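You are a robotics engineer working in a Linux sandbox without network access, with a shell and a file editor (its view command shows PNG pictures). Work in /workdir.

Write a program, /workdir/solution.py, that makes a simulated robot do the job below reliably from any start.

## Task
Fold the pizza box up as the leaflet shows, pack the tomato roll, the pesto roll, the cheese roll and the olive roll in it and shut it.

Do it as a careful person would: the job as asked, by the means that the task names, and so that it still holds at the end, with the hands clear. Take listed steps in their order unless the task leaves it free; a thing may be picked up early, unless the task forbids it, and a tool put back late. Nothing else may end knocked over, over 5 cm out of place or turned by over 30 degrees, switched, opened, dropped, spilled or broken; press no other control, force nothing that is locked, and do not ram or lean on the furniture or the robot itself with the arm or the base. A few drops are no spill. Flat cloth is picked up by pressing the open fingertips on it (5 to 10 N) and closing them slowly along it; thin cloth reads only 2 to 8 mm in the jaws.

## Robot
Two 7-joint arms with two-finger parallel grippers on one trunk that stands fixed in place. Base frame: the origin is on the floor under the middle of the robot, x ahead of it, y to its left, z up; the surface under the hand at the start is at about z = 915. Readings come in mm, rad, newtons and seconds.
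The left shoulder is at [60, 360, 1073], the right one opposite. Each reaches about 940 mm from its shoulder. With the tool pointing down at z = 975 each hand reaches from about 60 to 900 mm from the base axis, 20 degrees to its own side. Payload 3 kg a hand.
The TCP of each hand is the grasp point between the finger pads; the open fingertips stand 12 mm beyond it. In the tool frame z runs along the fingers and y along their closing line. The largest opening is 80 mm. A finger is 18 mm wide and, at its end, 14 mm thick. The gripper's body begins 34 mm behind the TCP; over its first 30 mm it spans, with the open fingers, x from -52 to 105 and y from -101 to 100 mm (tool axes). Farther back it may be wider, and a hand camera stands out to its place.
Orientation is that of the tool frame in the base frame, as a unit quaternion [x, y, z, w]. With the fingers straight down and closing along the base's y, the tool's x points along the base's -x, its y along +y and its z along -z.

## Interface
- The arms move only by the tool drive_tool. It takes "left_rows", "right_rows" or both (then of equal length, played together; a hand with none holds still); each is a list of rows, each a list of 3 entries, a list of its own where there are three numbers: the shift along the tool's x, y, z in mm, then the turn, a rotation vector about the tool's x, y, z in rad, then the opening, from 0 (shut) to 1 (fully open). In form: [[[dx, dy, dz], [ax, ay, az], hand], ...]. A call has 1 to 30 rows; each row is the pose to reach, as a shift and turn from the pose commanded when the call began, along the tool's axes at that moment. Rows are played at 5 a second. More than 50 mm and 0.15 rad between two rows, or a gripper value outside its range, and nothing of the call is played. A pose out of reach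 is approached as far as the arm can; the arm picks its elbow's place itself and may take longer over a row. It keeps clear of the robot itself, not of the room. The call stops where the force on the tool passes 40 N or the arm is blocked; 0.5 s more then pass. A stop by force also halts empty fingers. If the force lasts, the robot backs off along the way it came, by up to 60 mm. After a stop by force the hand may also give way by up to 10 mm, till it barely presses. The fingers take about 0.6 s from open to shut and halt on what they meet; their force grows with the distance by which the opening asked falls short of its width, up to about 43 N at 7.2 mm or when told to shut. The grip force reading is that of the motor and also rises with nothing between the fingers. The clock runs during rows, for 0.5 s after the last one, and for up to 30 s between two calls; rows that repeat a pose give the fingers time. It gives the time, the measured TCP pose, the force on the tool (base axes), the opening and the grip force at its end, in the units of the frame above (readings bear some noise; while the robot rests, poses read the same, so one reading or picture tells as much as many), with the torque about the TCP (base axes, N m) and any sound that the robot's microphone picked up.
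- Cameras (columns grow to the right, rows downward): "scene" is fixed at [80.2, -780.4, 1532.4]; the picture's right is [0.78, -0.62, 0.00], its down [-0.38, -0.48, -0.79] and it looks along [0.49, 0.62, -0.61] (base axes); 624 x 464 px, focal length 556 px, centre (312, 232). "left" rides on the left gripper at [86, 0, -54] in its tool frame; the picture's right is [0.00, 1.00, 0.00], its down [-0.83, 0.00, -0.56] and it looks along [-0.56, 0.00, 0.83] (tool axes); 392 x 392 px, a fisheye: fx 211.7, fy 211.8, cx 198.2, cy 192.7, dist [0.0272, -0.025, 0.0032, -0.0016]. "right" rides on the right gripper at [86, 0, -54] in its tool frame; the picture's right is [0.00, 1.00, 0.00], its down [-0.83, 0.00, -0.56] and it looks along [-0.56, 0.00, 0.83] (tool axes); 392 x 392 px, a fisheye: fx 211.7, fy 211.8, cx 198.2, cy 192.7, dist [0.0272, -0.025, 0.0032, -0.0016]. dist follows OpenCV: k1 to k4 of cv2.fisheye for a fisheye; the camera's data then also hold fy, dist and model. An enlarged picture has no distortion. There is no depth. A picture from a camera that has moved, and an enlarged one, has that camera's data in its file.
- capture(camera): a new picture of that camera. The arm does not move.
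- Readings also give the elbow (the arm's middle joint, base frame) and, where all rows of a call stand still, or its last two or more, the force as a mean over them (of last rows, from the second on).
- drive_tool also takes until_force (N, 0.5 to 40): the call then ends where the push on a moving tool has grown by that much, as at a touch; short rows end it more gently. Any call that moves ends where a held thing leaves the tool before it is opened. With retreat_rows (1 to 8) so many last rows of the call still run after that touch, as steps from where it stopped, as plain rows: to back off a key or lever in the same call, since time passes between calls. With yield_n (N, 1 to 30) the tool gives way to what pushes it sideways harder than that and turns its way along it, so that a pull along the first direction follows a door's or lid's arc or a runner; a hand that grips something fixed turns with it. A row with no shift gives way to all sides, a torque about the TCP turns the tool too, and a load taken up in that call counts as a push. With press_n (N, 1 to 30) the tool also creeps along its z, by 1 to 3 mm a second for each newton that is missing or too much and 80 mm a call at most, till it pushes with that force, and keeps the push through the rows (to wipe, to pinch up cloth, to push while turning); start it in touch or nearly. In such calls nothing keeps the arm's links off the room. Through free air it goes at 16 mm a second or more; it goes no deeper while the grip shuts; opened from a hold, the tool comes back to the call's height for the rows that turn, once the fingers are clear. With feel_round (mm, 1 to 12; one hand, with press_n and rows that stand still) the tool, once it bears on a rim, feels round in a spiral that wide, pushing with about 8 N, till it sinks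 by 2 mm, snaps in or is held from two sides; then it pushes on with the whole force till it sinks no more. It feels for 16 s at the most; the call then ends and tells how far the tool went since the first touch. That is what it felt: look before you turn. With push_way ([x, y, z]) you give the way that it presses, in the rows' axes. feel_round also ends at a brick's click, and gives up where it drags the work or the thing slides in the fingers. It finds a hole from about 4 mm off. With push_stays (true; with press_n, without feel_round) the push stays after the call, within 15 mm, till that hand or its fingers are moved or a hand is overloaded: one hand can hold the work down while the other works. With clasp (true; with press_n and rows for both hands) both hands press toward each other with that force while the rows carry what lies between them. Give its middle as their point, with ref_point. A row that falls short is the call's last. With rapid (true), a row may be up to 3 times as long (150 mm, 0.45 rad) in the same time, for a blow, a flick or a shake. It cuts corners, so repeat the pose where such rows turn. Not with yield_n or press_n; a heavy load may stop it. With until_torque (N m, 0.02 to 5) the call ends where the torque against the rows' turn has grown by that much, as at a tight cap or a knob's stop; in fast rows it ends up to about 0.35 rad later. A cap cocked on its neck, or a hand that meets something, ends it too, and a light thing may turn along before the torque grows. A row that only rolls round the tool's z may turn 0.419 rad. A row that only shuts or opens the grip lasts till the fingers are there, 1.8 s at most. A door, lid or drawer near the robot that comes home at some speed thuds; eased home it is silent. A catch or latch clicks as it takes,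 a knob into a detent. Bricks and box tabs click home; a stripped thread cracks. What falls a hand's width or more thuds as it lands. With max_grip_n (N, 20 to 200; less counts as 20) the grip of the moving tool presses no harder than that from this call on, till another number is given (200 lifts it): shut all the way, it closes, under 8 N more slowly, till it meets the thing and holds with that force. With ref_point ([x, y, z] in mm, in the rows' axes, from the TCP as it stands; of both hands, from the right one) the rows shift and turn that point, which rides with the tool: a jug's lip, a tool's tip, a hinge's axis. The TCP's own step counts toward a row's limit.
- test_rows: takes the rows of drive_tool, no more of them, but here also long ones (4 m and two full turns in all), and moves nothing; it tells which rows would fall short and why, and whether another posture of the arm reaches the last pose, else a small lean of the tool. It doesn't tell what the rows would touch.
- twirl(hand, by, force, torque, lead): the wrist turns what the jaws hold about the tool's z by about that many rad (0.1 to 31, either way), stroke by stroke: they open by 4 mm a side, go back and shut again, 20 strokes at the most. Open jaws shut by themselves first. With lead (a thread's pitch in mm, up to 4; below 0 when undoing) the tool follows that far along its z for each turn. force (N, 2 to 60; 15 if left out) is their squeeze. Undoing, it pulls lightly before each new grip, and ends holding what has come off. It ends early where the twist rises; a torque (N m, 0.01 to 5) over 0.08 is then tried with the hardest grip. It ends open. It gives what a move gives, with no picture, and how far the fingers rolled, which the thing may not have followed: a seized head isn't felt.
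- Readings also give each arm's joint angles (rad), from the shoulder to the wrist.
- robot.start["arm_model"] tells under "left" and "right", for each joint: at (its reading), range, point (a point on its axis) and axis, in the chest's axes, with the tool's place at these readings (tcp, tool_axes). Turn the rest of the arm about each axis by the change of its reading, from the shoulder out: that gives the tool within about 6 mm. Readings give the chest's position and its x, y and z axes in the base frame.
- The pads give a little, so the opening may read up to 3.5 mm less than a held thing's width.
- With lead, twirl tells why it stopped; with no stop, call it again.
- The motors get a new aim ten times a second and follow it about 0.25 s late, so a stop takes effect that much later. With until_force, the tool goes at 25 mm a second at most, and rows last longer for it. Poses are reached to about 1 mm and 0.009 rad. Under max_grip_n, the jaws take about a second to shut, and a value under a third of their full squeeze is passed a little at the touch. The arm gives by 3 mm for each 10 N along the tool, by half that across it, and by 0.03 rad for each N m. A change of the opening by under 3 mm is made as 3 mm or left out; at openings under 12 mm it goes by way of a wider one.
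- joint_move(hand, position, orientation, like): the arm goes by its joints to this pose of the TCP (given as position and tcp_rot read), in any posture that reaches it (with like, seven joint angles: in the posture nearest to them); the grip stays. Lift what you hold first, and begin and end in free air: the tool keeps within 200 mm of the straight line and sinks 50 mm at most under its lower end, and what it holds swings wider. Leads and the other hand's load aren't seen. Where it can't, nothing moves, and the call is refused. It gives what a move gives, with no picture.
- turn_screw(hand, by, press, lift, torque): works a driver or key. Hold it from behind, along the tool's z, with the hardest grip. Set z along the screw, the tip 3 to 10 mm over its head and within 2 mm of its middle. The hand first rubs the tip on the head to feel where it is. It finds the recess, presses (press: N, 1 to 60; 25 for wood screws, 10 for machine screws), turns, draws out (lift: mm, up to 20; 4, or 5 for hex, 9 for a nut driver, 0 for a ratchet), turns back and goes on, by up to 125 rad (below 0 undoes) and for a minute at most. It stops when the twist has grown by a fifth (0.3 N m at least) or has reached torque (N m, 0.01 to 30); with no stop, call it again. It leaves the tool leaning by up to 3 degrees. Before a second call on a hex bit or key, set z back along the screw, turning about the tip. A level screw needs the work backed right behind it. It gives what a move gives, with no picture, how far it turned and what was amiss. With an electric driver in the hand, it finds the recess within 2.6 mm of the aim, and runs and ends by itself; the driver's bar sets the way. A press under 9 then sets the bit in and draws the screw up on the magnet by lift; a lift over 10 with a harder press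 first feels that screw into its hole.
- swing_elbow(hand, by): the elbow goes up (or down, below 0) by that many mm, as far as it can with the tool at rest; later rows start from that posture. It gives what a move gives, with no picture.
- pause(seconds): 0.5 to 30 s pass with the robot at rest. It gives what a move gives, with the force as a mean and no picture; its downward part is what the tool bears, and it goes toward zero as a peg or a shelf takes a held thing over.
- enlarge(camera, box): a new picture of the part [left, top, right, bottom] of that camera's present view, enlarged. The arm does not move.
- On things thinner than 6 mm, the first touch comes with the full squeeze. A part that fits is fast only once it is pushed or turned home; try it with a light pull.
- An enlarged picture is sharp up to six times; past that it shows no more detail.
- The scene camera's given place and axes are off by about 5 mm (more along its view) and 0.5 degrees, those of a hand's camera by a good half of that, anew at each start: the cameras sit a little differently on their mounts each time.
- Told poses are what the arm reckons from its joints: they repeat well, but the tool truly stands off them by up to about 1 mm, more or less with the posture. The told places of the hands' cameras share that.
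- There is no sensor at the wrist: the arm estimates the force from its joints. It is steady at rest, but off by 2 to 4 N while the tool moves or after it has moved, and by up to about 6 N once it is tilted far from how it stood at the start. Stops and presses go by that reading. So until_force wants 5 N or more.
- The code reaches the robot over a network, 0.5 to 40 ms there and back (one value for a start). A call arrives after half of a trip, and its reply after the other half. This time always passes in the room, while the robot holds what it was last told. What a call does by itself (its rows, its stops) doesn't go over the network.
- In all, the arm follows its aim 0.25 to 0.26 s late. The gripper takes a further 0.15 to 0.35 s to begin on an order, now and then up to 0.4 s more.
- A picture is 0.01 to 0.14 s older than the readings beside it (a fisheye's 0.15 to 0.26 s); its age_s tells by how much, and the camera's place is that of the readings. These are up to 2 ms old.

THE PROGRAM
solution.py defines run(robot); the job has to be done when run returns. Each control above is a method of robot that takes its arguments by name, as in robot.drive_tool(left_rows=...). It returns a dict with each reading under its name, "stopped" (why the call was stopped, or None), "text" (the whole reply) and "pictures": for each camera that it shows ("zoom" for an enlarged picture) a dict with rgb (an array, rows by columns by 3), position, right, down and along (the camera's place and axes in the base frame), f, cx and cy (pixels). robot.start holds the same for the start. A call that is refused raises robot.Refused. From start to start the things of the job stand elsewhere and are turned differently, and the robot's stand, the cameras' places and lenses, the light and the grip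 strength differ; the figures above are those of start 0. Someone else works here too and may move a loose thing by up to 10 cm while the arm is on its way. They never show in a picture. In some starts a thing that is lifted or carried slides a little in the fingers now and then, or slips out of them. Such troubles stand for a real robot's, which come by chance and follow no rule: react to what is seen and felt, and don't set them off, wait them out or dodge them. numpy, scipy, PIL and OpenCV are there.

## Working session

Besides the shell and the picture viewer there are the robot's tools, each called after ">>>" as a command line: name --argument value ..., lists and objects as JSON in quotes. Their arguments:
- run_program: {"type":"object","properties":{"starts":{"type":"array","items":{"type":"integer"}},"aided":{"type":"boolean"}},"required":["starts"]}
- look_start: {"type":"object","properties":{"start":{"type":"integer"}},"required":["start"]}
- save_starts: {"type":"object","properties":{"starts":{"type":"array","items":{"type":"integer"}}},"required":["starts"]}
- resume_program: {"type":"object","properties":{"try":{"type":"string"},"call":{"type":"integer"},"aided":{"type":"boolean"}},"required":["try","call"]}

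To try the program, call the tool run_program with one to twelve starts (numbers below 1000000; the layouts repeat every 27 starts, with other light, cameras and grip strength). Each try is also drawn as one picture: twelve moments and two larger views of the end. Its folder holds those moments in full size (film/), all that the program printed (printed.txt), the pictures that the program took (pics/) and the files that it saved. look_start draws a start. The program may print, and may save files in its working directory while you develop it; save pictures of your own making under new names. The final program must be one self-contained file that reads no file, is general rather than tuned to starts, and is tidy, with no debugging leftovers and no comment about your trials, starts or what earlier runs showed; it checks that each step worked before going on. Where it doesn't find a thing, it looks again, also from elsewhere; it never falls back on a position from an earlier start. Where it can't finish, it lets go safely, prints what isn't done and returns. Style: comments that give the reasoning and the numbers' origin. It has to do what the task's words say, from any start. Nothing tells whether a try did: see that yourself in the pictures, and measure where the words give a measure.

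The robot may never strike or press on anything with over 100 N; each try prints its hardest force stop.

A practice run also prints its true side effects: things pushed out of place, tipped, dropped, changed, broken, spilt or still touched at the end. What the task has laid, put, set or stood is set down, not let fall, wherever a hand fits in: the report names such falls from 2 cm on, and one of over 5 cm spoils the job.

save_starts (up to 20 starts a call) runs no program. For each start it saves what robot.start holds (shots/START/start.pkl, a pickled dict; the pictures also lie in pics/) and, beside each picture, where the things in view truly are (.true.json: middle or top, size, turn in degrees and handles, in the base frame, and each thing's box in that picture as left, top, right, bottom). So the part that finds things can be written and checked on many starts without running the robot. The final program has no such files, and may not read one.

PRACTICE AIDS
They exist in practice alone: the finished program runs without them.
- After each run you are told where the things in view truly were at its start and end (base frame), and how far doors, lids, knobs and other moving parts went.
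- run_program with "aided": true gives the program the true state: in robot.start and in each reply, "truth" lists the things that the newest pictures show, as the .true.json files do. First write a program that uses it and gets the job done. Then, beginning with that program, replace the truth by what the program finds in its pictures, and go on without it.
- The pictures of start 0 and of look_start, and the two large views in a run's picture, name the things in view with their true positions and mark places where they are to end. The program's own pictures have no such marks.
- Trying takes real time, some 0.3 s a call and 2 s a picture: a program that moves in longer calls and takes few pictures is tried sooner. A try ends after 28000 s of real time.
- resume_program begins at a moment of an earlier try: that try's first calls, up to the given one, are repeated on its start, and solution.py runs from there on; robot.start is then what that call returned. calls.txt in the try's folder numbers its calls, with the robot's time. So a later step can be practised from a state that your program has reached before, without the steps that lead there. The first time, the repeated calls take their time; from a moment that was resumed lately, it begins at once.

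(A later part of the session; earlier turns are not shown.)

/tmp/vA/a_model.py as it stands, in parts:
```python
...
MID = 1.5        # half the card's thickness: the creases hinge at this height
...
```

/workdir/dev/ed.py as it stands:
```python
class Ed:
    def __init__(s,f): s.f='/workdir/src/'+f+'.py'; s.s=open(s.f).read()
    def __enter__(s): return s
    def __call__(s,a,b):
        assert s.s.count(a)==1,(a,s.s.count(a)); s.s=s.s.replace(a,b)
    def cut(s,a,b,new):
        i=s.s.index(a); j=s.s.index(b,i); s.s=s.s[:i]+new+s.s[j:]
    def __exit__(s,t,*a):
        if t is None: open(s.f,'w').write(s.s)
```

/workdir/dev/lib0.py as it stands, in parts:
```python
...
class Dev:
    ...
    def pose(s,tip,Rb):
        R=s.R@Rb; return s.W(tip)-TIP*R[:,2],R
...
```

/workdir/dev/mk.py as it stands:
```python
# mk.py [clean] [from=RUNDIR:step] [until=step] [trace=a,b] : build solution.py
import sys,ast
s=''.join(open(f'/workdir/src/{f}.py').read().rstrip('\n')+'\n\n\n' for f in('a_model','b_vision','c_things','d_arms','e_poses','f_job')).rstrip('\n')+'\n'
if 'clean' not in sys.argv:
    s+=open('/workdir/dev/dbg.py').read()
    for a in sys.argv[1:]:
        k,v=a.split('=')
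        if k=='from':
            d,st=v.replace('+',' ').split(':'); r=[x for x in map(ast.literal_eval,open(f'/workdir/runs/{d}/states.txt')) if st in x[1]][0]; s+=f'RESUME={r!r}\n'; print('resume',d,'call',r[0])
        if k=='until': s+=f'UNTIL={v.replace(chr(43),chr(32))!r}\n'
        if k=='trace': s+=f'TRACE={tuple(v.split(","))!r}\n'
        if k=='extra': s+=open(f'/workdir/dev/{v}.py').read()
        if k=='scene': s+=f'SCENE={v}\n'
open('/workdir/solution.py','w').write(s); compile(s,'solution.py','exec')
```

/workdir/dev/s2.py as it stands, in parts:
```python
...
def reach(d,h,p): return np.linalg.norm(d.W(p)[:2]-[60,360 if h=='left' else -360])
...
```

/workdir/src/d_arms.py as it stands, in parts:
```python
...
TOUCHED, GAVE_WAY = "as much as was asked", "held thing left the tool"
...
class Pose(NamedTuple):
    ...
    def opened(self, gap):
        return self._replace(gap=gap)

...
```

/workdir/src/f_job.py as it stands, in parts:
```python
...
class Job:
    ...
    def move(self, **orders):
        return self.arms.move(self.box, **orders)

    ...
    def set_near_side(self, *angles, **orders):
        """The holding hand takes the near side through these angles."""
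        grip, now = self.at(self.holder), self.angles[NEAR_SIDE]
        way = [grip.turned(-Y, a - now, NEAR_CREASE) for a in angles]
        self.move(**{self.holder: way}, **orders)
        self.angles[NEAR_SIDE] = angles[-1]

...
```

```bash
cd /workdir; for s in 6 11 8 7; do echo == $s; awk '/fold up the near side/,/start the front wall/' runs/085_start$s/log.txt | grep -v '^    m' | cut -c1-230; done
```

```text
== 6
== fold up the near side call 67 t 125
  #72 fit ok [ 368.1 -218.8  178.6] share 0.97 doubt 0.4 true-est u 3.1 v 0.3 yaw 0.4 tilt 1 | Fbe=-1 Fwing=13 Nside=65
== fold in the far back ear call 72 t 137
  #79 fit ok [ 369.  -217.2  178.8] share 0.84 doubt 0.5 ear-+:62/68.5 true-est u 4.0 v 0.9 yaw 0.2 tilt 1 | Fbe=68 Ffe=-1 Fside=76 Nside=65
== fold in the far front ear call 79 t 152
  #82 fit ok [ 337.6 -216.6  179.6] share 0.90 doubt 0.5 true-est u 3.6 v 1.4 yaw 0.4 tilt 1 | Fbe=68 Ffe=-1 Fside=76 Nside=65
  at [ 337.6 -216.6  179.6] depth 50.0
  #90 fit ok [ 337.8 -217.4  179.7] share 0.94 doubt 0.4 side+:57/52.0 true-est u 3.8 v 0.6 yaw 0.3 tilt 0 | Fbe=68 Ffe=-1 Fwing=13 Fside=76 Nside=52
  #101 fit ok [ 338.3 -217.4  179.4] share 0.90 doubt 0.5 ear--:66/71.1 side+:52/51.9 true-est u 4.3 v 0.6 yaw 0.6 tilt 0 | Fbe=68 Ffe=71 Fwing=13 Fside=74 Nside=52
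== fold in the near back ear call 101 t 188
  #103 fit ok [ 338.1 -217.5  179.2] share 0.82 doubt 0.5 true-est u 4.1 v 0.6 yaw 0.8 tilt 0 | Fbe=68 Fwing=13 Fside=74 Nside=52
  #114 fit ok [ 534.5 -216.2  179.2] share 0.89 doubt 0.5 true-est u 6.5 v -0.1 yaw 0.8 tilt 0 | Ffe=71 Fwing=13 Nside=79
  at [ 534.5 -216.2  179.2] depth 247.0
  #120 fit ok [ 531.8 -215.6  179.5] share 0.90 doubt 0.5 ear++:64/68.0 true-est u 3.8 v 0.4 yaw 0.5 tilt 0 | Fbe=68 Ffe=71 Nbe=68 Nside=79
== fold in the near front ear call 120 t 228
  #124 fit ok [ 534.4 -215.5  179.1] share 0.83 doubt 0.6 side+:58/ true-est u 1.3 v 0.6 yaw -0.1 tilt 0 | Fbe=68 Ffe=71 Fwing=13 Nbe=68
  #131 fit ok [ 536.1 -215.7  178.6] share 0.77 doubt 0.5 true-est u 1.1 v 1.3 yaw 0.4 tilt 1 | Fbe=68 Ffe=71 Nbe=68 Nside=78
  #137 fit ok [ 535.6 -215.4  178.9] share 0.71 doubt 0.5 ear+-:70/67.3 true-est u 0.5 v 1.7 yaw 0.1 tilt 1 | Fbe=68 Ffe=71 Nbe=68 Nfe=67 Nside=78
== start the front wall call 137 t 260
== 11
== fold up the near side call 71 t 142
  #76 fit ok [ 522.5 -178.8  182.5] share 0.87 doubt 0.4 true-est u 2.4 v -2.9 yaw 0.5 tilt 1 | Fbe=-1 Fwing=14 Nside=65
== fold in the far back ear call 76 t 154
  #83 fit ok [ 524.5 -177.2  182.5] share 0.81 doubt 0.5 ear-+:56/63.9 true-est u 4.5 v -1.4 yaw 0.5 tilt 1 | Fbe=64 Ffe=-1 Fside=75 Nside=65
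== fold in the far front ear call 83 t 170
  #86 fit ok [ 488.2 -175.9  179.9] share 0.83 doubt 0.5 true-est u 5.2 v -0.9 yaw 0.1 tilt 1 | Fbe=64 Ffe=-1 Fside=75 Nside=65
  at [ 488.2 -175.9  179.9] depth 50.0
  #94 fit ok [ 488.3 -176.6  180. ] share 0.91 doubt 0.4 side+:66/52.1 true-est u 4.3 v -1.6 yaw 0.0 tilt 0 | Fbe=64 Ffe=-1 Fwing=14 Fside=75 Nside=52
  #105 fit ok [ 488.  -177.2  179.8] share 0.89 doubt 0.5 ear--:70/76.7 side+:66/52.0 true-est u 5.0 v -2.2 yaw 0.2 tilt 0 | Fbe=64 Ffe=77 Fwing=14 Fside=75 Nside=52
== fold in the near back ear call 105 t 208
  #107 fit ok [ 486.7 -177.1  179.6] share 0.76 doubt 0.5 true-est u 3.7 v -2.0 yaw 0.4 tilt 0 | Fbe=64 Fwing=14 Fside=75 Nside=52
  #118 fit ok [ 535.  -175.   179.3] share 0.82 doubt 0.5 true-est u 6.0 v -1.9 yaw 0.7 tilt 0 | Ffe=76 Fwing=14 Nside=79
  at [ 535.  -175.   179.3] depth 96.0
  #124 fit ok [ 531.7 -174.4  179.7] share 0.91 doubt 0.4 ear++:60/65.2 true-est u 2.7 v -1.4 yaw 0.3 tilt 0 | Fbe=64 Ffe=76 Nbe=65 Nside=79
== fold in the near front ear call 124 t 246
  #128 fit ok [ 533.1 -173.3  179.5] share 0.89 doubt 0.6 side+:53/ true-est u 0.1 v -0.3 yaw -0.5 tilt 0 | Fbe=64 Ffe=76 Fwing=14 Nbe=65
  #135 fit ok [ 531.6 -173.4  179. ] share 0.80 doubt 0.4 true-est u -1.4 v -0.4 yaw -0.0 tilt 1 | Fbe=64 Ffe=76 Nbe=65 Nside=78
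  #141 fit ok [ 531.8 -173.1  179.2] share 0.78 doubt 0.4 ear+-:74/71.9 true-est u -1.2 v -0.1 yaw -0.2 tilt 1 | Fbe=64 Ffe=76 Nbe=65 Nfe=72 Nside=78
== start the front wall call 141 t 277
== 8
== fold up the near side call 84 t 160
  #89 fit ok [ 670.6 -333.8  180.7] share 0.95 doubt 0.4 true-est u 2.6 v 0.2 yaw 0.3 tilt 1 | Fbe=-1 Fwing=12 Nside=64
== fold in the far back ear call 89 t 171
  #96 fit ok [ 671.2 -332.4  180.7] share 0.93 doubt 0.5 ear-+:60/67.8 true-est u 3.2 v 1.5 yaw 0.3 tilt 1 | Fbe=68 Ffe=-1 Fside=75 Nside=65
== fold in the far front ear call 96 t 187
  #99 fit ok [ 636.3 -335.   180. ] share 0.92 doubt 0.6 true-est u 3.3 v 2.0 yaw 1.0 tilt 1 | Fbe=68 Ffe=-1 Fside=75 Nside=65
  at [ 636.3 -335.   180. ] depth 50.0
  #107 fit ok [ 636.1 -336.3  180. ] share 0.96 doubt 0.4 side+:66/52.1 true-est u 3.1 v 0.7 yaw -0.0 tilt 0 | Fbe=68 Ffe=-1 Fwing=12 Fside=75 Nside=52
  #118 fit ok [ 636.1 -336.   179.9] share 0.92 doubt 0.5 ear--:66/73.1 side+:66/52.0 true-est u 3.1 v 1.0 yaw 0.1 tilt 0 | Fbe=68 Ffe=73 Fwing=12 Fside=75 Nside=52
== fold in the near back ear call 118 t 225
  #120 fit ok [ 635.2 -335.6  179.9] share 0.80 doubt 0.5 true-est u 2.2 v 1.4 yaw 0.1 tilt 0 | Fbe=68 Fwing=12 Fside=75 Nside=52
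  #131 fit ok [ 671.2 -298.4  178.8] share 0.89 doubt 0.6 true-est u 5.2 v 0.7 yaw 1.2 tilt 0 | Ffe=73 Fwing=12 Nside=79
  at [ 671.2 -298.4  178.8] depth 85.0
  #137 fit ok [ 668.6 -298.5  179.3] share 0.96 doubt 0.4 ear++:66/69.5 true-est u 2.6 v 0.6 yaw 0.7 tilt 0 | Fbe=67 Ffe=73 Nbe=70 Nside=79
== fold in the near front ear call 137 t 265
  #141 fit ok [ 671.1 -297.5  179. ] share 0.85 doubt 0.5 side+:53/ true-est u 1.1 v 1.5 yaw 0.0 tilt 0 | Fbe=67 Ffe=73 Fwing=12 Nbe=69
  #148 fit ok [ 673.3 -300.   176.1] share 0.59 doubt 0.7 true-est u -1.9 v 2.9 yaw 0.9 tilt 2 | Fbe=67 Nbe=69 Nside=73
  #154 fit ok [ 674.6 -301.2  175.7] share 0.56 doubt 0.7 ear+-:78/68.4 true-est u -1.6 v 2.7 yaw 1.3 tilt 2 | Fbe=67 Nbe=69 Nfe=68 Nside=73
== start the front wall call 154 t 302
== 7
== fold up the near side call 75 t 146
  #80 fit ok [614.6 -86.9 179.4] share 0.96 doubt 0.4 true-est u 1.6 v 0.1 yaw 0.6 tilt 0 | Fbe=-1 Fwing=15 Nside=66
== fold in the far back ear call 80 t 157
  #87 fit ok [615.1 -86.3 179.5] share 0.93 doubt 0.5 ear-+:62/69.3 true-est u 3.1 v 0.7 yaw 0.5 tilt 0 | Fbe=69 Ffe=-1 Fside=76 Nside=66
== fold in the far front ear call 87 t 173
  #90 fit ok [586.1 -87.2 179.5] share 0.95 doubt 0.5 true-est u 2.1 v -0.2 yaw 0.5 tilt 0 | Fbe=69 Ffe=-1 Fside=76 Nside=66
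  at [586.1 -87.2 179.5] depth 50.0
  #98 fit ok [586.3 -87.5 179.5] share 0.95 doubt 0.4 side+:57/52.6 true-est u 2.3 v -0.5 yaw 0.5 tilt 0 | Fbe=69 Ffe=-1 Fwing=14 Fside=76 Nside=53
  #109 fit ok [586.8 -87.7 179.3] share 0.91 doubt 0.5 ear--:62/70.8 side+:57/52.5 true-est u 2.8 v 0.3 yaw 0.7 tilt 0 | Fbe=69 Ffe=71 Fwing=14 Fside=75 Nside=52
== fold in the near back ear call 109 t 212
  #111 fit ok [585.4 -88.1 179.3] share 0.75 doubt 0.6 true-est u 1.4 v -0.1 yaw 0.7 tilt 0 | Fbe=69 Fwing=14 Fside=75 Nside=52
  #120 fit ok [632.5 -86.2 178.7] share 0.87 doubt 0.7 true-est u 5.4 v 0.9 yaw 1.3 tilt 1 | Ffe=70 Fwing=14 Nside=78
  at [632.5 -86.2 178.7] depth 96.0
  #126 fit ok [629.2 -87.3 179. ] share 0.90 doubt 0.5 ear++:70/69.6 true-est u 2.2 v -0.3 yaw 1.0 tilt 1 | Fbe=69 Ffe=70 Nbe=70 Nside=78
== fold in the near front ear call 126 t 246
  #130 fit ok [633.3 -85.5 178.5] share 0.92 doubt 0.7 side+:56/ true-est u 1.3 v 1.5 yaw 0.5 tilt 0 | Fbe=69 Ffe=70 Fwing=14 Nbe=70
  #139 fit ok [636.2 -85.9 178.4] share 0.86 doubt 0.4 true-est u 1.2 v 1.1 yaw 0.6 tilt 0 | Fbe=69 Ffe=70 Nbe=69 Nside=79
  #145 fit ok [636.1 -86.  178.5] share 0.88 doubt 0.4 ear+-:64/66.6 true-est u 2.1 v 1.0 yaw 0.5 tilt 0 | Fbe=69 Ffe=70 Nbe=69 Nfe=67 Nside=79
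== start the front wall call 145 t 281
```

```bash
cd /workdir; awk '/fold up the near side/,/fold in the near front/' runs/085_start11/log.txt | cut -c1-210
```

```text
== fold up the near side call 71 t 142
    m72 fold_near_side:1214 t144 R [-55.8 260.3 164.2] e [0.2 0.3 0.2] F [ 0.6 -0.2 -0.5] w 80.0 g 0.1  
    m73 set_near_side:1208 t150 L [ 82.8 -63.8  29. ] e [0.3 0.2 0.2] F [-1.4 -0.1  1. ] w 2.8 g 22.1  
    m74 set_near_side:1208 t152 L [ 98.7 -64.2  26.1] e [ 0.3 -0.1 -0.4] F [-2.  -0.9 -1.7] w 2.8 g 21.8  
    m75 look:927 t154 R [ -6.2 170.2 158.6] e [-0.2  0.2 -0.4] F [ 0.8 -0.7 -1.2] w 80.0 g 0.0  
  #76 fit ok [ 522.5 -178.8  182.5] share 0.87 doubt 0.4 true-est u 2.4 v -2.9 yaw 0.5 tilt 1 | Fbe=-1 Fwing=14 Nside=65
== fold in the far back ear call 76 t 154
    m77 set_near_side:1208 t155 L [100.3 -63.6  26.3] e [ 0.4  0.1 -0.2] F [-1.  0.  0.] w 2.8 g 21.8  
    m78 push_ear:1224 t158 R [-65.5 124.5  13.9] e [ 0.1  0.5 -0.3] F [ 2.2 -0.8 -0.6] w 80.0 g 0.0  
    m80 push_ear:1225 t166 R [-56.   32.5  15.3] e [-0.2  0.9  0.3] F [-0.   1.5 -1.8] w 80.0 g 0.0  
    m81 push_ear:1227 t168 R [-37.1  77.4  96.1] e [-0.3  0.3 -0.1] F [ 1.  -0.7 -1. ] w 80.0 g 0.1  
    m82 look:927 t170 R [-74.3  67.  159.4] e [ 0.1 -0.   0.4] F [ 0.6 -0.7 -0.4] w 80.0 g 0.1  
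  #83 fit ok [ 524.5 -177.2  182.5] share 0.81 doubt 0.5 ear-+:56/63.9 true-est u 4.5 v -1.4 yaw 0.5 tilt 1 | Fbe=64 Ffe=-1 Fside=75 Nside=65
== fold in the far front ear call 83 t 170
    m84 slide:1170 t171 L [102.5 -61.5  26.6] e [0.4 0.6 0.1] F [-2.2 -0.5 -1.2] w 2.8 g 22.0  
    m85 look:927 t172 R [-74.2  67.3 159. ] e [0.2 0.3 0. ] F [ 1.7 -2.  -2.4] w 80.0 g 0.0  
  #86 fit ok [ 488.2 -175.9  179.9] share 0.83 doubt 0.5 true-est u 5.2 v -0.9 yaw 0.1 tilt 1 | Fbe=64 Ffe=-1 Fside=75 Nside=65
  at [ 488.2 -175.9  179.9] depth 50.0
    m87 let_go:1079 t174 L [102.3 -61.8  26.1] e [ 0.6 -0.3 -0.4] F [-2.4 -0.1 -0.3] w 56.1 g 0.0  
    m88 let_go:1080 t175 L [125.7 -72.9  78.8] e [-0.   0.2 -1.4] F [-1.5 -0.9 -0.9] w 56.1 g 0.1  
    m89 come_level:1096 t177 L [ 180.3 -170.4  199.4] e [ 0.3 -0.4 -0.6] F [-2.3 -0.1 -2.7] w 28.2 g 0.1  
    m91 come_level:1096 t180 L [ 118.7 -182.7    0.9] e [ 0.5 -0.8 -0.6] F [-4.9 -2.2 -0.4] w 28.2 g 0.1  
    m93 look:927 t183 R [-74.5  67.5 158.8] e [-0.   0.5 -0.2] F [ 1.4  0.2 -0.1] w 80.0 g 0.0  
  #94 fit ok [ 488.3 -176.6  180. ] share 0.91 doubt 0.4 side+:66/52.1 true-est u 4.3 v -1.6 yaw 0.0 tilt 0 | Fbe=64 Ffe=-1 Fwing=14 Fside=75 Nside=52
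    m95 fold_far_front_ear:1252 t185 L [  63.  -176.7    0.7] e [ 0.5 -0.7 -0.8] F [-4.3 -3.  -1.7] w 28.2 g 0.0  
    m96 grasp:1065 t186 L [  62.9 -176.3    1.3] e [ 0.4 -0.3 -0.2] F [-4.2 -1.5 -0.5] w 2.8 g 22.7  
    m97 push_ear:1224 t190 R [ -66.1 -123.7   14.5] e [-0.5  0.3  0.2] F [ 1.6 -0.1 -1. ] w 80.0 g 0.1  
    m99 push_ear:1225 t197 R [-55.6 -31.1  15. ] e [0.1 0.5 0. ] F [ 1.4 -2.2 -0.4] w 80.0 g 0.1  
    m100 push_ear:1227 t199 R [-37.  -76.7  96.1] e [-0.1  0.4 -0.1] F [ 2.5 -0.3 -1. ] w 80.0 g 0.1  
    m101 let_go:1079 t202 L [  62.9 -176.6    0.8] e [ 0.4 -0.6 -0.7] F [-2.6 -1.9 -1.7] w 55.5 g 0.1  
    m102 let_go:1080 t203 L [ 122.1 -182.9    0.9] e [-0.1 -0.6 -0.6] F [-3.5 -2.2 -3.2] w 55.5 g 0.1  
    m103 fold_far_front_ear:1257 t207 L [ 180.5 -169.8  200.3] e [0.5 0.2 0.3] F [-1.   0.1 -1.5] w 27.6 g 0.0 R [-74.7  67.4 158.7] e [-0.2  0.4 -0.3] F [ 1.2 -0.2 -1.4] w 80.0 g 0.1  
    m104 look:927 t208 R [-74.7  67.6 158.5] e [-0.2  0.6 -0.5] F [ 0.8 -0.6 -1.7] w 80.0 g 0.1  
  #105 fit ok [ 488.  -177.2  179.8] share 0.89 doubt 0.5 ear--:70/76.7 side+:66/52.0 true-est u 5.0 v -2.2 yaw 0.2 tilt 0 | Fbe=64 Ffe=77 Fwing=14 Fside=75 Nside=52
== fold in the near back ear call 105 t 208
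    m106 look:927 t211 R [ -5.9 170.  159. ] e [ 0.1 -0.   0. ] F [ 0.8 -1.3 -0.8] w 80.0 g 0.1  
  #107 fit ok [ 486.7 -177.1  179.6] share 0.76 doubt 0.5 true-est u 3.7 v -2.0 yaw 0.4 tilt 0 | Fbe=64 Fwing=14 Fside=75 Nside=52
    m108 hold_near_side:1135 t212 L [101.3 -80.6  82.3] e [ 0.6 -0.1  0.1] F [-0.8  0.3  0.3] w 65.7 g 0.1  
    m109 hold_near_side:1136 t214 L [ 91.3 -65.   20. ] e [ 0.6  0.  -0.1] F [-1.1  0.3 -0.5] w 65.7 g 0.0  
    m110 hold_near_side:1137 t216 L [ 91.3 -64.9  20.1] e [ 0.6  0.1 -0. ] F [-1.3  0.6 -0.6] w 14.6 g 2.4  
    m111 grasp:1065 t222 L [ 90.6 -65.2  22.1] e [-0.1 -0.2  2. ] F [0.3 0.  2.8] w 7.1 g 4.6  
    m112 grasp:1069 t224 L [ 90.6 -65.3  23.3] e [-0.  -0.3  3.2] F [-0.4  0.4 -0.2] w 16.7 g 0.4  
    m113 grasp:1065 t226 L [ 89.6 -64.5  26.2] e [-1.1  0.5  6.1] F [-0.8  1.3  4.6] w 2.8 g 22.2  
    m114 hold_near_side:1139 t227 L [ 91.3 -64.8  27.9] e [ 0.6  0.2 -0.2] F [-0.8 -0.2  0. ] w 2.8 g 22.0  
    m115 fold_near_back_ear:1261 t228 R [-56.4 261.1 164.6] e [-0.4  1.1  0.6] F [ 2.6 -0.6  0.1] w 80.0 g 0.0  
    m116 slide:1170 t229 L [ 91.4 -64.6  27.8] e [ 0.7  0.4 -0.3] F [-0.6  1.2  0.4] w 2.8 g 21.8  
    m117 look:927 t231 R [-56.1 259.7 163.5] e [-0.1 -0.3 -0.5] F [ 0.7 -0.4 -2.4] w 80.0 g 0.1  
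  #118 fit ok [ 535.  -175.   179.3] share 0.82 doubt 0.5 true-est u 6.0 v -1.9 yaw 0.7 tilt 0 | Ffe=76 Fwing=14 Nside=79
  at [ 535.  -175.   179.3] depth 96.0
    m119 push_ear:1224 t233 R [117.9 125.4  11.8] e [-0.4 -0.6 -0.2] F [ 1.1 -0.8 -1.3] w 0.0 g 16.9  
    m121 push_ear:1225 t240 R [50.8 79.7 19. ] e [-0.1  0.7 -0. ] F [ 1.6  0.9 -1.7] w 0.0 g 17.6  
    m122 push_ear:1227 t243 R [ 66.5 119.   98.3] e [-0.1  0.6  0.6] F [ 1.6 -1.1 -1.8] w 0.0 g 17.4  
    m123 look:927 t246 R [ -6.4 169.8 159.3] e [-0.4 -0.2  0.3] F [ 2.2 -0.2 -1.4] w 79.7 g 0.0  
  #124 fit ok [ 531.7 -174.4  179.7] share 0.91 doubt 0.4 ear++:60/65.2 true-est u 2.7 v -1.4 yaw 0.3 tilt 0 | Fbe=64 Ffe=76 Nbe=65 Nside=79
== fold in the near front ear call 124 t 246
```

```bash
cd /workdir; for d in runs/080_start*; do echo $d $(awk '/start the far side/,/start the front wall/' $d/log.txt | grep -o 'true-est u [-0-9.]*' | cut -c12- | tr '\n' ' '); done; for d in runs/085_start*; do echo $d $(awk '/start the far side/,/start the front wall/' $d/log.txt | grep -o 'true-est u [-0-9.]*' | cut -c12- | tr '\n' ' '); done; awk '/fold in the near front/,/roll the front/' runs/085_start8/log.txt | cut -c1-200
```

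```text
runs/080_start27 2.0 2.1 3.7 3.5 5.3 5.0 3.6 3.9 1.3 1.8 1.7
runs/080_start28 0.3 0.3 1.1 0.5 1.0 3.0 3.2 4.0 0.7 1.0 -0.8 -1.4 -1.7
runs/080_start33 1.0 0.7 1.1 0.8 2.5 1.3 5.3 1.6 1.8 0.9 0.7 -0.1
runs/080_start35 2.6 2.6 2.6 3.6 4.7 5.1 8.1 4.0 4.2 0.1 -0.7 2.1
runs/080_start36 1.0 0.9 2.0 1.6 4.3 3.1 5.1 2.6 2.6 -1.6 -0.9 -1.3
runs/080_start37 -0.3 -0.1 0.5 0.9 2.9 2.0 3.4 0.2 0.5 0.9 0.2 0.8
runs/080_start38 0.0 0.1 0.5 0.9 2.5 2.5 0.7 0.2 0.2 -0.9 -1.1
runs/080_start39 0.1 0.3 0.9 0.8 3.1 2.2 3.2 1.2 1.2 -1.9 -1.6 -1.5
runs/085_start11 2.0 1.7 3.1 3.3 2.4 4.5 5.2 4.3 5.0 3.7 6.0 2.7 0.1 -1.4 -1.2
runs/085_start6 2.5 2.4 3.1 3.2 3.1 4.0 3.6 3.8 4.3 4.1 6.5 3.8 1.3 1.1 0.5
runs/085_start7 1.7 1.2 2.4 2.4 1.9 1.6 3.1 2.1 2.3 2.8 1.4 5.4 2.2 1.3 1.2 2.1
runs/085_start8 2.3 2.4 1.9 3.0 2.6 3.2 3.3 3.1 3.1 2.2 5.2 2.6 1.1 -1.9 -1.6
== fold in the near front ear call 137 t 265
    m138 let_go:1079 t267 L [ 94.  -63.4  27.8] e [ 0.  -0.3 -0.4] F [ 0.3 -0.1 -0.9] w 56.1 g 0.1  
    m139 let_go:1080 t268 L [104.3 -78.3  84.8] e [ 0.1  0.2 -0.4] F [0.5 0.5 0. ] w 56.1 g 0.0  
    m140 look:927 t271 L [  45.9 -184.5  164. ] e [ 0.7 -0.6  0. ] F [ 0.6  1.1 -0.4] w 79.9 g 0.2  
  #141 fit ok [ 671.1 -297.5  179. ] share 0.85 doubt 0.5 side+:53/ true-est u 1.1 v 1.5 yaw 0.0 tilt 0 | Fbe=67 Ffe=73 Fwing=12 Nbe=69
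    m142 hold_near_side:1135 t275 R [100.2  83.2  78.4] e [ 0.  -0.1 -0.3] F [ 2.3 -1.   0.9] w 66.0 g 0.0  
    m143 hold_near_side:1136 t276 R [91.4 58.  20.2] e [ 0.8 -0.   0.1] F [ 2.  -2.2  0.2] w 66.0 g 0.1  
    m144 hold_near_side:1137 t280 R [90.9 58.  20.2] e [ 0.3 -0.   0.1] F [ 1.3 -2.4  1.7] w 12.5 g 2.8  
    m145 grasp:1065 t286 R [90.1 58.  22.5] e [-0.5 -0.   2.4] F [ 0.6 -2.7  5.1] w 5.3 g 6.4  
    m146 hold_near_side:1139 t287 R [91.5 57.6 27.4] e [ 0.8 -0.4 -0.7] F [ 0.8 -2.3  1.1] w 4.3 g 3.9  
    m147 look:927 t288 L [  46.2 -183.   164. ] e [0.5 0.3 0. ] F [ 0.1  0.8 -0.3] w 79.9 g 0.1  
  #148 fit ok [ 673.3 -300.   176.1] share 0.59 doubt 0.7 true-est u -1.9 v 2.9 yaw 0.9 tilt 2 | Fbe=67 Nbe=69 Nside=73
    m149 push_ear:1224 t290 L [ 118.7 -126.    12.2] e [ 0.4 -0.   0.2] F [0.7 1.8 0.1] w 0.0 g 25.2  
    m151 push_ear:1225 t298 L [ 51.1 -79.1  18.8] e [ 0.3 -0.1 -0.2] F [ 0.5 -1.5 -1.5] w 0.0 g 25.1  
    m152 push_ear:1227 t300 L [  66.5 -118.8   97.9] e [-0.2 -0.4  0.1] F [ 0.2 -0.3 -1.1] w 0.0 g 24.6  
    m153 look:927 t302 L [  57.6 -185.9  164.2] e [ 0.8 -0.6  0.2] F [ 0.  -0.7 -1.8] w 79.9 g 0.1  
  #154 fit ok [ 674.6 -301.2  175.7] share 0.56 doubt 0.7 ear+-:78/68.4 true-est u -1.6 v 2.7 yaw 1.3 tilt 2 | Fbe=67 Nbe=69 Nfe=68 Nside=73
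== start the front wall call 154 t 302
    m155 start_front_wall:1278 t304 L [  57.4 -406.   233.9] e [ 0.4 -0.5 -0.1] F [ 1.1  1.  -0.8] w 79.9 g 0.1  
    m156 let_go:1079 t306 R [90.8 59.9 27.6] e [-0.   0.2 -0.5] F [ 0.4 -1.6  1.4] w 56.4 g 0.0  
    m157 let_go:1080 t307 R [98.9 86.1 80.8] e [ 0.   0.6 -0.9] F [-0.3  1.5 -0.9] w 56.4 g 0.1  
    m158 hold_near_side:1135 t309 R [100.9 -39.5  83.8] e [-0.2  0.3 -0.2] F [ 0.9 -1.7  0.5] w 66.3 g 0.0  
    m159 hold_near_side:1136 t310 R [ 91.3 -45.4  19.9] e [ 0.6 -0.4 -0.2] F [ 2.4 -1.6  0.7] w 66.3 g 0.1  
    m160 hold_near_side:1137 t314 R [ 91.3 -45.4  19.7] e [ 0.6 -0.4 -0.4] F [ 2.4 -1.7  0.6] w 14.5 g 0.2  
    m161 grasp:1065 t316 R [ 89.8 -45.6  24.2] e [-0.9 -0.6  4. ] F [ 1.5 -2.2  7.8] w 2.6 g 31.8  
    m162 hold_near_side:1139 t316 R [ 91.  -44.9  27.5] e [ 0.4  0.1 -0.6] F [ 1.6 -1.7 -0.4] w 2.6 g 32.2  
    m163 start_front_wall:1284 t321 R [ 90.7 -86.5  55.9] e [0.1 0.2 0.1] F [ 1.  -1.1  2.6] w 2.6 g 32.2  
    m164 start_front_wall:1285 t324 R [ 90.3 -44.9  28. ] e [-0.4  0.1 -0.1] F [ 2.3 -1.1  0.6] w 2.6 g 31.7  
    m165 let_go:1079 t326 R [ 90.8 -45.   27.7] e [ 0.1  0.  -0.4] F [ 1.9 -0.8  0. ] w 56.1 g 0.0  
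    m166 let_go:1080 t327 R [101.  -39.6  87.1] e [-0.   0.2  0.1] F [-1.1 -0.8  0.4] w 56.1 g 0.1  
    m167 hold_near_side:1135 t328 R [100.6  83.5  78.7] e [0.5 0.1 0. ] F [ 0.9 -0.8 -0.1] w 66.3 g 0.1  
    m168 hold_near_side:1136 t330 R [90.4 57.6 19.6] e [-0.3 -0.4 -0.5] F [ 0.2 -1.7  1.5] w 66.3 g 0.0  
    m169 hold_near_side:1137 t332 R [90.4 58.5 20.1] e [-0.3  0.5 -0. ] F [-0.8 -1.5  2.1] w 12.5 g 2.0  
    m170 grasp:1065 t338 R [90.5 58.5 22.5] e [-0.2  0.5  2.4] F [-1.5 -1.8  5.8] w 5.3 g 6.9  
    m171 hold_near_side:1139 t339 R [90.8 58.7 27.9] e [ 0.1  0.7 -0.2] F [-0.7 -1.8 -1.2] w 4.6 g 5.0  
    m172 look:927 t341 L [  57.6 -185.   163.3] e [ 0.4 -0.3 -0.7] F [ 0.9  1.9 -0.8] w 79.9 g 0.1  
  #173 fit ok [ 679.7 -305.2  173. ] share 0.69 doubt 0.8 front:23/20.9 true-est u 0.5 v 1.8 yaw -0.0 tilt 2 | front=21 inner=1 Fbe=67 Nbe=69 Nfe=68 Nside=73 top=1
  end t 341.1 front=21 inner=1 Fbe=67 Nbe=69 Nfe=68 Nside=73 top=1
```

```bash
cd /workdir; cat src/b_vision.py
```

```text
# -------------------------------------------------------------------------------- vision
# Hue is (log G/R, log B/G), counted from that of the gripper's white body, which is in every
# hand picture.  It hardly changes with the light: card reads (-0.3, -0.52) and the wooden counter
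# (-0.5, -1.05).  Only in deep shade, where card is lit by other card, its hue is deeper.

CARD_HUE, SHADE_HUE, HUE_SPREAD = (-0.30, -0.52), (-0.10, -0.18), (0.14, 0.16)
MOUNT_ERROR = np.array([3, 3, 5, 0.3, 0.3, 0.3])    # mm and degrees, from the task


class Camera(NamedTuple):
    white: np.ndarray    # the colour that it gives the gripper's body in the start's free light
    mount: np.ndarray    # shift and turn by which it sits off its told place, in its own axes

    @classmethod
    def of(cls, picture):
        return cls(np.median(picture["rgb"][365:385, 170:230].reshape(-1, 3), axis=0), np.zeros(6))


class View:
    """A picture of a hand camera."""

    def __init__(self, picture, camera):
        self.lens, (self.white, self.mount) = picture, camera
        self.rgb = picture["rgb"].astype(np.float32)
        self.told_axes = np.column_stack([picture[k] for k in ("right", "down", "along")])

    def place(self, mount=None):
        mount = self.mount if mount is None else mount
        return (self.lens["position"] + self.told_axes @ mount[:3],
                self.told_axes @ turn(mount[3:], 1))

    def project(self, points, mount=None):
        position, axes = self.place(mount)
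        seen = (points - position) @ axes
        off_axis = np.minimum(np.arctan2(np.hypot(seen[..., 0], seen[..., 1]), seen[..., 2]), 1.6)
        radius = off_axis * np.polyval([*self.lens["dist"][::-1], 1], off_axis ** 2)
        return (unit(seen[..., :2]) * radius[..., None] * [self.lens["f"], self.lens["fy"]]
                + [self.lens["cx"], self.lens["cy"]])

    def shows(self, pixels):
        """Whether pixels are inside the lens's circle, and above or between the open fingers."""
        x, y = pixels[..., 0], pixels[..., 1]
        inside = np.hypot(x - self.lens["cx"], y - self.lens["cy"]) < 212
        lowest = np.where(np.abs(x - self.lens["cx"]) < 48, 280, 243)
        return inside & (x > 6) & (x < 385) & (y > 6) & (y < lowest)

    def colour(self, pixels):
        grid = pixels.reshape(len(pixels), -1, 2).astype(np.float32)
        return cv2.remap(self.rgb, grid, None, cv2.INTER_LINEAR).reshape(*pixels.shape[:-1], 3)

    def hue(self, rgb):
        return np.diff(np.log(rgb + 2) - np.log(self.white + 2), axis=-1)

    def cardness(self, rgb):
        shade = np.interp(rgb[..., :1] / self.white[0], [0.2, 0.35], [1, 0])
        off = (self.hue(rgb) - CARD_HUE - shade * SHADE_HUE) / HUE_SPREAD
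        return np.exp(-0.5 * (off ** 2).sum(-1))

    @cached_property
    def evidence(self):
        """For each pixel, 1 for card, -1 for anything else and 0 where it is hidden."""
        pixels = np.stack(np.meshgrid(*map(np.arange, self.rgb.shape[1::-1])), -1)
        card = self.cardness(cv2.blur(self.rgb, (3, 3)))
        return np.minimum(card / 0.35 - 1, 1) * self.shows(pixels)

    def cover(self, frame, angles):
        """How many more pixels of card than of anything else the box would cover."""
        shape = self.project(frame.to_room(rim_points(angles)[0]))
        return (self.evidence * shadow_of(shape, self.evidence.shape)).sum()

    def from_above(self, frame, us, vs, z):
        """The level plane at height z, resampled on a grid: colours, and where it is seen."""
        grid = np.stack([*np.meshgrid(us, vs, indexing="ij"), np.full((len(us), len(vs)), z)], -1)
        pixels = self.project(frame.to_room(grid))
        return self.colour(pixels), self.shows(pixels)


def shadow_of(pixels, shape):
    """Mask of what the box covers, from its rim points' pixels."""
    mask = np.zeros(shape, np.uint8)
    ends = np.cumsum([len(rim[0]) for rim in RIMS.values()])[:-1]
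    for outline in np.split(np.round(pixels * 8).astype(np.int32), ends):
        cv2.fillPoly(mask, [outline], 1, shift=3)
    return mask


class Contour:
    """The box's outer contour as a view should show it, matched to the edges it does show."""

    def __init__(self, view, frame, angles, search):
        points, along, normal = rim_points(angles)
        pixels = view.project(frame.to_room(points))
        tangent = unit(view.project(frame.to_room(points + along)) - pixels)
        out = tangent[:, ::-1] * [1, -1]
        mask = shadow_of(pixels, view.rgb.shape[:2])

        def covered(where):
            x, y = np.clip(np.round(where).astype(int), 0, len(mask) - 1).T
            return mask[y, x].astype(int)

        outward = covered(pixels - 3 * out) - covered(pixels + 3 * out)
        self.index = np.flatnonzero((outward != 0) & view.shows(pixels))
        self.view, self.out = view, (out * outward[:, None])[self.index]
        # Of the card's two faces, the one that stands farther out makes the contour.
        bulge = (view.project(frame.to_room(points + normal)) - pixels)[self.index]
        self.face = MID * np.sign((bulge * self.out).sum(1))[:, None]
        self.edge = self.pixels(frame, points, normal)
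        self.clear = np.zeros(len(self.index), bool)
        if len(self.index):
            self.match(tangent[self.index], search)

    def pixels(self, frame, points, normal, mount=None):
        on_face = points[self.index] + self.face * normal[self.index]
        return self.view.project(frame.to_room(on_face), mount)

    def match(self, tangent, search):
        """Across the contour, take the steepest change that has card inside and none outside."""
        steps = np.arange(-search - 3, search + 3.1, 0.5)
        lines = self.edge[:, None] + steps[:, None] * self.out[:, None]
        rgb = np.mean([self.view.colour(lines + k * tangent[:, None]) for k in span(-2, 2, 1)], 0)
        card = self.view.cardness((rgb[:, :-2] + rgb[:, 1:-1] + rgb[:, 2:]) / 3)
        contrast = np.clip(card[:, :-10] - card[:, 10:], 0, 1)
        slope = np.linalg.norm(np.sqrt(rgb[:, 7:-5]) - np.sqrt(rgb[:, 5:-7]), axis=-1)
        score = contrast * slope
        best = np.clip(score.argmax(1), 1, score.shape[1] - 2)
        rows = np.arange(len(best))[:, None]
        near = best[:, None] + [-1, 0, 1]
        weight = score[rows, near] ** 2 + 1e-9
        self.edge = self.edge + self.out * ((steps[6:-6][near] * weight).sum(1)
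                                            / weight.sum(1))[:, None]
        self.clear = contrast[rows[:, 0], best] > 0.3

    def misses(self, frame, points, normal, mount=None):
        """Pixels by which the model stands off the clear edges."""
        off = self.pixels(frame, points, normal, mount) - self.edge
        return (off * self.out).sum(1)[self.clear]


class Fit(NamedTuple):
    frame: Frame
    angles: dict
    mount: np.ndarray
    share: float    # how much of the expected contour was found in its place
    doubt: float    # mm by which the base's corners might be off, for a pixel of noise


def fit_box(views, frame, angles, free=(), calibrate=False, searches=(12, 6, 3, 3)):
    """Fit the box's place to its contour in some views of one camera; with it the angles of
    the `free` creases, and the camera's mount if the views allow to `calibrate`.  Edges are
    sought so many pixels either side of the contour, round by round."""
    def unpack(p):
        bent = {**angles, **dict(zip(free, p[3:]))}
        return Frame(*p[:3]), bent, p[-6:] if calibrate else views[0].mount

    def misses(p, contours):
        place, bent, mount = unpack(p)
        points, _, normal = rim_points(bent)
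        return np.concatenate([c.misses(place, points, normal, mount) for c in contours])

    def cost(p, contours):
        return np.r_[misses(p, contours), (p - start) / leeway]

    # The leeway only keeps what the views don't show from drifting.
    start = np.r_[frame, [angles.get(name, 0) for name in free], np.zeros(6 * calibrate)]
    leeway = np.r_[20, 20, 10, np.full(len(free), 4), MOUNT_ERROR[:6 * calibrate]]
    p = start
    for search in searches:
        place, bent, mount = unpack(p)
        contours = [Contour(View(v.lens, (v.white, mount)), place, bent, search) for v in views]
        result = least_squares(cost, p, args=(contours,), loss="cauchy", f_scale=search / 4,
                               bounds=(start - 5 * leeway, start + 5 * leeway),
                               x_scale=leeway, max_nfev=8)
        p = result.x
    found = np.sum(np.abs(misses(p, contours)) < 1.5)
    spread = np.diag(np.linalg.inv(result.jac.T @ result.jac + np.diag(leeway ** -2.0)))
    doubt = np.sqrt(spread[:3] @ [1, 1, np.radians(END) ** 2])
    return Fit(*unpack(p), found / max(1, sum(len(c.index) for c in contours)), doubt)


def match_box(view, frame, angles, unsure):
    """The best fit from a guess.  A wide search for edges makes up for a poor guess, but can be
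    led off by shadows, so a narrow one is tried too.  The `unsure` creases are tried as expected,
    at the angles that `unsure` gives for a failed fold, and as gauged.  Till the camera is
    calibrated, its mount is fitted as well."""
    def fitted(frame, shape):
        return max((fit_box([view], frame, shape, unsure, not view.mount.any(), searches)
                    for searches in ((4, 3, 3), (12, 6, 3, 3))), key=lambda fit: fit.share)

    def merit(fit):    # two angles may put a panel's edge on one line; its ends then differ
        gain = view.cover(fit.frame, fit.angles) - view.cover(expected.frame, expected.angles)
        return fit.share + 0.1 * np.tanh(gain / 250)

    expected = fitted(frame, angles)
    if not unsure:
        return expected
    fit = max(expected, fitted(frame, {**angles, **unsure}), key=merit)
    gauged = dict(fit.angles)
    for name in [*unsure] * min(2, len(unsure)):    # one panel may hide another
        gauged[name] = gauge_crease(view, fit.frame, gauged, name)
    return max(fit, fitted(fit.frame, gauged), key=merit)


def search_box(view, frame, angles, reach, yaws):
    """Coarse place of the box within `reach` of a guess: where its shape, laid on the counter
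    as this view would see it, has card just inside its border and none just outside."""
    cell, half = 4.0, 400
    grid = np.arange(-half - reach, half + reach + 1, cell)
    rgb, seen = view.from_above(frame, grid, grid, 2 * MID)
    card = cv2.medianBlur(view.cardness(rgb).astype(np.float32), 3)
    evidence = ((card - 0.4) * seen).astype(np.float32)
    eye = frame.from_room(view.place()[0])
    best = (-np.inf, frame)
    for yaw in yaws:
        points = rim_points(angles)[0] @ turn(Z, yaw).T
        flat = eye + (points - eye) * ((eye[2] - 2 * MID) / np.maximum(eye[2] - points[:, 2:], 20))
        size = int(2 * half / cell) + 1
        mask = shadow_of((flat[:, 1::-1] + half) / cell, (size, size)).astype(np.float32)
        score = cv2.matchTemplate(evidence, mask - cv2.blur(mask, (11, 11)), cv2.TM_CCORR)
        _, peak, _, (column, row) = cv2.minMaxLoc(score)
        if peak > best[0]:
            best = (peak, frame.moved(row * cell - reach, column * cell - reach, yaw))
    return best[1]


def gauge_crease(view, frame, angles, name):
    """The angle of one crease at which the box's shape covers the most card and the least else.
    Of angles that do about equally well, as when the panel stands in front of other card, it is
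    the one nearest to that expected."""
    candidates = span(0, 117, 3)
    scores = np.array([view.cover(frame, {**angles, name: angle}) for angle in candidates])
    return min(candidates[scores > scores.max() - 40], key=lambda a: abs(a - angles[name]))


def gauge_flutes(view, frame, angles, name):
    """An ear or an upright wing is seen edge on.  What shows its angle is the line along which
    the flutes in its cut upper edge come and go, every 6 mm.  The roots keep a single step in
    brightness from counting much, and the offset does the same for the grain in deep shade."""
    u, vs = (132.5, name[2] * span(94, 121, 1)) if name[0] == "ear" else (120.5, span(195, 285, 1))
    edge = np.array([[name[1] * u, v, MID] for v in vs])

    def ripple(angle):
        axes, shift = folded({**angles, name: angle})[name]
        rgb = view.colour(view.project(frame.to_room(edge @ axes.T + shift)))
        line = np.log(rgb.sum(1) + 100)
        swings = np.sqrt(np.abs(line[6:] + line[:-6] - 2 * line[3:-3]))
        return swings.mean() * view.cardness(rgb.mean(0)) ** 0.125

    return max(span(-8, 104, 2), key=ripple)
```

```bash
cd /workdir; for d in runs/07[4-9]_* runs/08*; do grep -h ' grasp:' $d/log.txt | awk -v d=$d '{for(i=1;i<=NF;i++){if($i=="w")w=$(i+1); if($i=="g")g=$(i+1)}; printf "%s%s/%s ", $4, w, g} END{print d}'; done
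```

```text
L2.7/22.7 R2.7/22.8 R2.7/22.7 R2.7/23.0 L9.2/22.8 runs/074_start12
L2.6/41.8 R5.1/10.8 R2.6/41.9 R6.6/7.4 R16.7/0.2 R2.6/41.6 L9.0/42.2 runs/074_start13
L2.7/31.0 R6.5/9.4 R16.0/0.2 R2.7/31.3 R2.7/30.9 R8.4/9.1 R18.6/0.1 R2.7/31.3 L9.1/30.8 runs/074_start5
L2.6/41.3 R4.1/11.4 R2.6/41.1 R3.7/11.3 L9.2/40.9 runs/074_start9
R2.8/22.0 runs/075_start11
R2.8/22.2 L9.3/22.2 runs/076_start11
L2.7/23.4 R6.5/10.2 R16.5/0.0 R2.7/22.8 R7.6/9.3 R17.3/0.2 R3.5/22.8 R2.7/23.1 L9.2/23.5 L9.2/23.2 runs/077_start12
L2.6/42.1 R4.6/11.6 R2.6/42.0 R5.5/5.9 R15.4/0.2 R2.6/41.7 L9.2/42.1 runs/077_start13
L2.7/31.0 R6.1/9.4 R15.6/0.2 R2.7/31.3 R2.7/31.0 R2.7/30.2 L9.1/30.7 runs/077_start5
L2.6/41.3 R4.1/11.3 R2.6/41.3 R2.6/41.2 L9.2/41.2 L9.2/41.6 L9.2/40.9 runs/077_start9
L2.7/22.3 R4.3/13.5 R2.7/23.6 R5.9/8.0 R15.9/0.6 R2.7/23.2 L9.2/23.0 runs/078_start12
L2.6/41.2 R5.5/6.5 R15.2/0.1 R2.6/41.4 R5.5/9.9 R15.5/0.4 R2.6/41.4 R5.2/7.9 L9.2/40.6 runs/078_start9
runs/079_start9
L2.6/39.1 R7.5/8.9 R17.3/0.3 R2.6/38.5 R2.6/38.7 R2.6/38.9 L9.2/39.6 runs/080_start27
L2.8/27.3 R6.7/5.1 R16.3/0.6 R2.8/26.9 R2.8/27.2 R4.8/8.1 L9.2/26.9 runs/080_start28
L2.6/36.5 R5.9/6.4 R15.5/0.2 R2.6/37.4 R2.6/37.2 R2.6/37.0 L9.2/36.9 runs/080_start33
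L2.7/36.9 R7.5/7.2 R17.7/0.0 R2.7/36.7 R2.7/36.9 R2.7/36.9 L9.3/37.3 runs/080_start35
L2.6/41.5 R6.2/7.2 R16.6/0.2 R2.6/41.2 R2.6/41.2 R6.2/7.0 R16.6/0.1 R2.6/41.4 L9.1/40.8 runs/080_start36
L2.7/25.0 R7.2/5.8 R17.5/0.3 R2.7/24.9 R2.7/24.6 R7.2/6.6 R17.1/0.4 R2.7/24.9 L9.1/25.1 runs/080_start37
L2.7/41.8 R6.4/6.3 R16.9/0.1 R2.7/41.8 R2.7/42.2 R2.7/41.9 L9.2/41.7 runs/080_start38
L2.6/29.1 R2.8/29.0 R2.8/28.9 R2.8/29.1 L9.4/29.4 runs/080_start39
runs/081_start9
L2.8/32.9 R6.4/6.2 R16.0/0.7 R2.8/33.0 R2.8/33.2 R6.0/8.5 R16.4/0.3 R2.8/32.5 L9.2/32.8 runs/082_start14
L2.7/31.8 R2.7/32.2 R2.7/31.8 R2.7/32.2 L9.2/32.2 runs/082_start15
L2.6/30.6 R6.5/6.1 R16.1/0.2 R2.6/31.1 R2.6/31.2 R6.5/5.5 R16.1/0.1 R2.6/31.3 L9.4/31.3 runs/082_start16
L2.8/21.8 R7.2/10.2 R16.9/0.0 R2.8/20.9 R2.8/20.8 R6.4/8.1 R16.2/0.2 R2.8/20.7 L9.3/21.2 runs/082_start29
L2.8/23.3 R5.9/14.5 R16.2/0.2 R2.8/22.7 R2.8/23.3 R6.2/7.3 R16.2/0.4 R2.8/22.8 L9.5/23.0 runs/082_start30
L2.7/27.2 R2.9/27.4 R2.7/27.3 R7.0/6.7 R17.3/0.0 R2.7/26.9 L9.3/27.0 runs/082_start31
L2.8/28.0 R7.3/6.6 R17.1/0.1 R2.8/27.2 R2.8/28.0 R6.7/4.8 R17.1/0.0 R2.8/28.3 L9.2/27.9 runs/082_start34
L2.7/34.0 R6.7/6.1 R16.9/0.4 R2.7/33.9 R2.7/34.0 R2.7/34.0 L9.3/34.3 runs/082_start40
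runs/083_start40
runs/084_start30
L2.8/22.2 L2.8/22.7 L7.1/4.6 L16.7/0.4 L2.8/22.2 R2.8/22.0 R2.8/22.1 R2.8/21.7 runs/085_start11
L2.8/26.6 L2.8/26.2 L6.7/4.4 L16.5/0.4 L2.8/25.9 R2.8/25.8 R2.8/26.0 R6.7/7.7 R16.5/0.0 R2.8/25.9 runs/085_start6
L2.6/36.8 L2.6/36.9 L5.0/7.1 R7.3/9.0 R17.1/0.2 R2.6/37.5 R2.6/36.6 R5.0/8.0 runs/085_start7
L2.6/32.1 L2.6/32.1 L5.6/6.8 L15.5/0.3 L2.6/32.5 R5.3/6.4 R2.6/31.8 R5.3/6.9 runs/085_start8grep: runs/079_start9/log.txt: No such file or directory
grep: runs/083_start40/log.txt: No such file or directory
grep: runs/084_start30/log.txt: No such file or directory
```

```bash
cd /workdir; cat > /tmp/p6.py <<'E'
exec(open('/workdir/dev/ed.py').read())
with Ed('f_job') as e:
    e('''        for _ in range(2):
            self.move(**{hand: [pose.opened(0)]}, hold=3, may_stop=GAVE_WAY)
            width = self.arms.width(hand)
            if -2 < width - 2 * MID * layers < 2.5:''','''        for _ in range(3):
            self.move(**{hand: [pose.opened(0)]}, hold=3, may_stop=GAVE_WAY)
            width = self.arms.width(hand)
            if -2 < width - 2 * MID * layers < 1:''')
    e("100, 12), step=25, hold=10)","102, 12), step=25, hold=24)")
    e('"""To 100 degrees, from which it springs back to 57 whenever no hand holds it."""','"""To 102 degrees, as far as the arm is sure to reach.  Let go, it springs back to 57."""')
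    e("self.set_near_side(88, 77, 66)","self.set_near_side(90, 78, 66)")
E
python3 /tmp/p6.py; G=12 python3 dev/dry2.py 8 8,-20 1 | cut -c1-200; python3 dev/mk.py
```

```text
start 8 (728.0, -338.0, -165.0) 585
   roll 0 right [-33.  33.] [676, 542]
   roll 1 left [ 33. -33.] [666, 703]
   roll 2 right [33. 33.] [605, 477]
   roll 3 right [-33. -33.] [656, 555]
   t 605 fronear:50,-334 backear:70,-312 wallover:70,-256 backear:90,-247 backwall:60,-250 nearwing:90,-243 boxdown:60,-235
start 8,-20 (728.0, -358.0, -165.0) 585
   square the far back ea pinch_back_ear gap 12 L6R5 r: lim 1.11 j4 low 56  
   roll 0 right [-33.  33.] [668, 539]
   pack the pesto roll pick_roll gap 101 L7R5 r: ERR 26 lim 0.09 j4 low 232  
   pack the pesto roll pick_roll gap 71 L8R5 r: ERR 13 lim 0.00 j4 low 147  
   roll 1 right [33. 33.] [706, 474]
   roll 2 right [-33. -33.] [596, 550]
   roll 3 right [ 33. -33.] [644, 486]
   t 607 fronear:50,-354 backear:60,-324 wallover:60,-268 backear:80,-259 backwall:60,-256 nearwing:90,-249 boxdown:60,-255
start 1 (725.0, -241.0, -167.0) 585
   t 601 farside:76,-213 fronear:50,-213 backear:90,-213 backwall:60,-98 nearwing:90,-98 boxdown:60,-83
```

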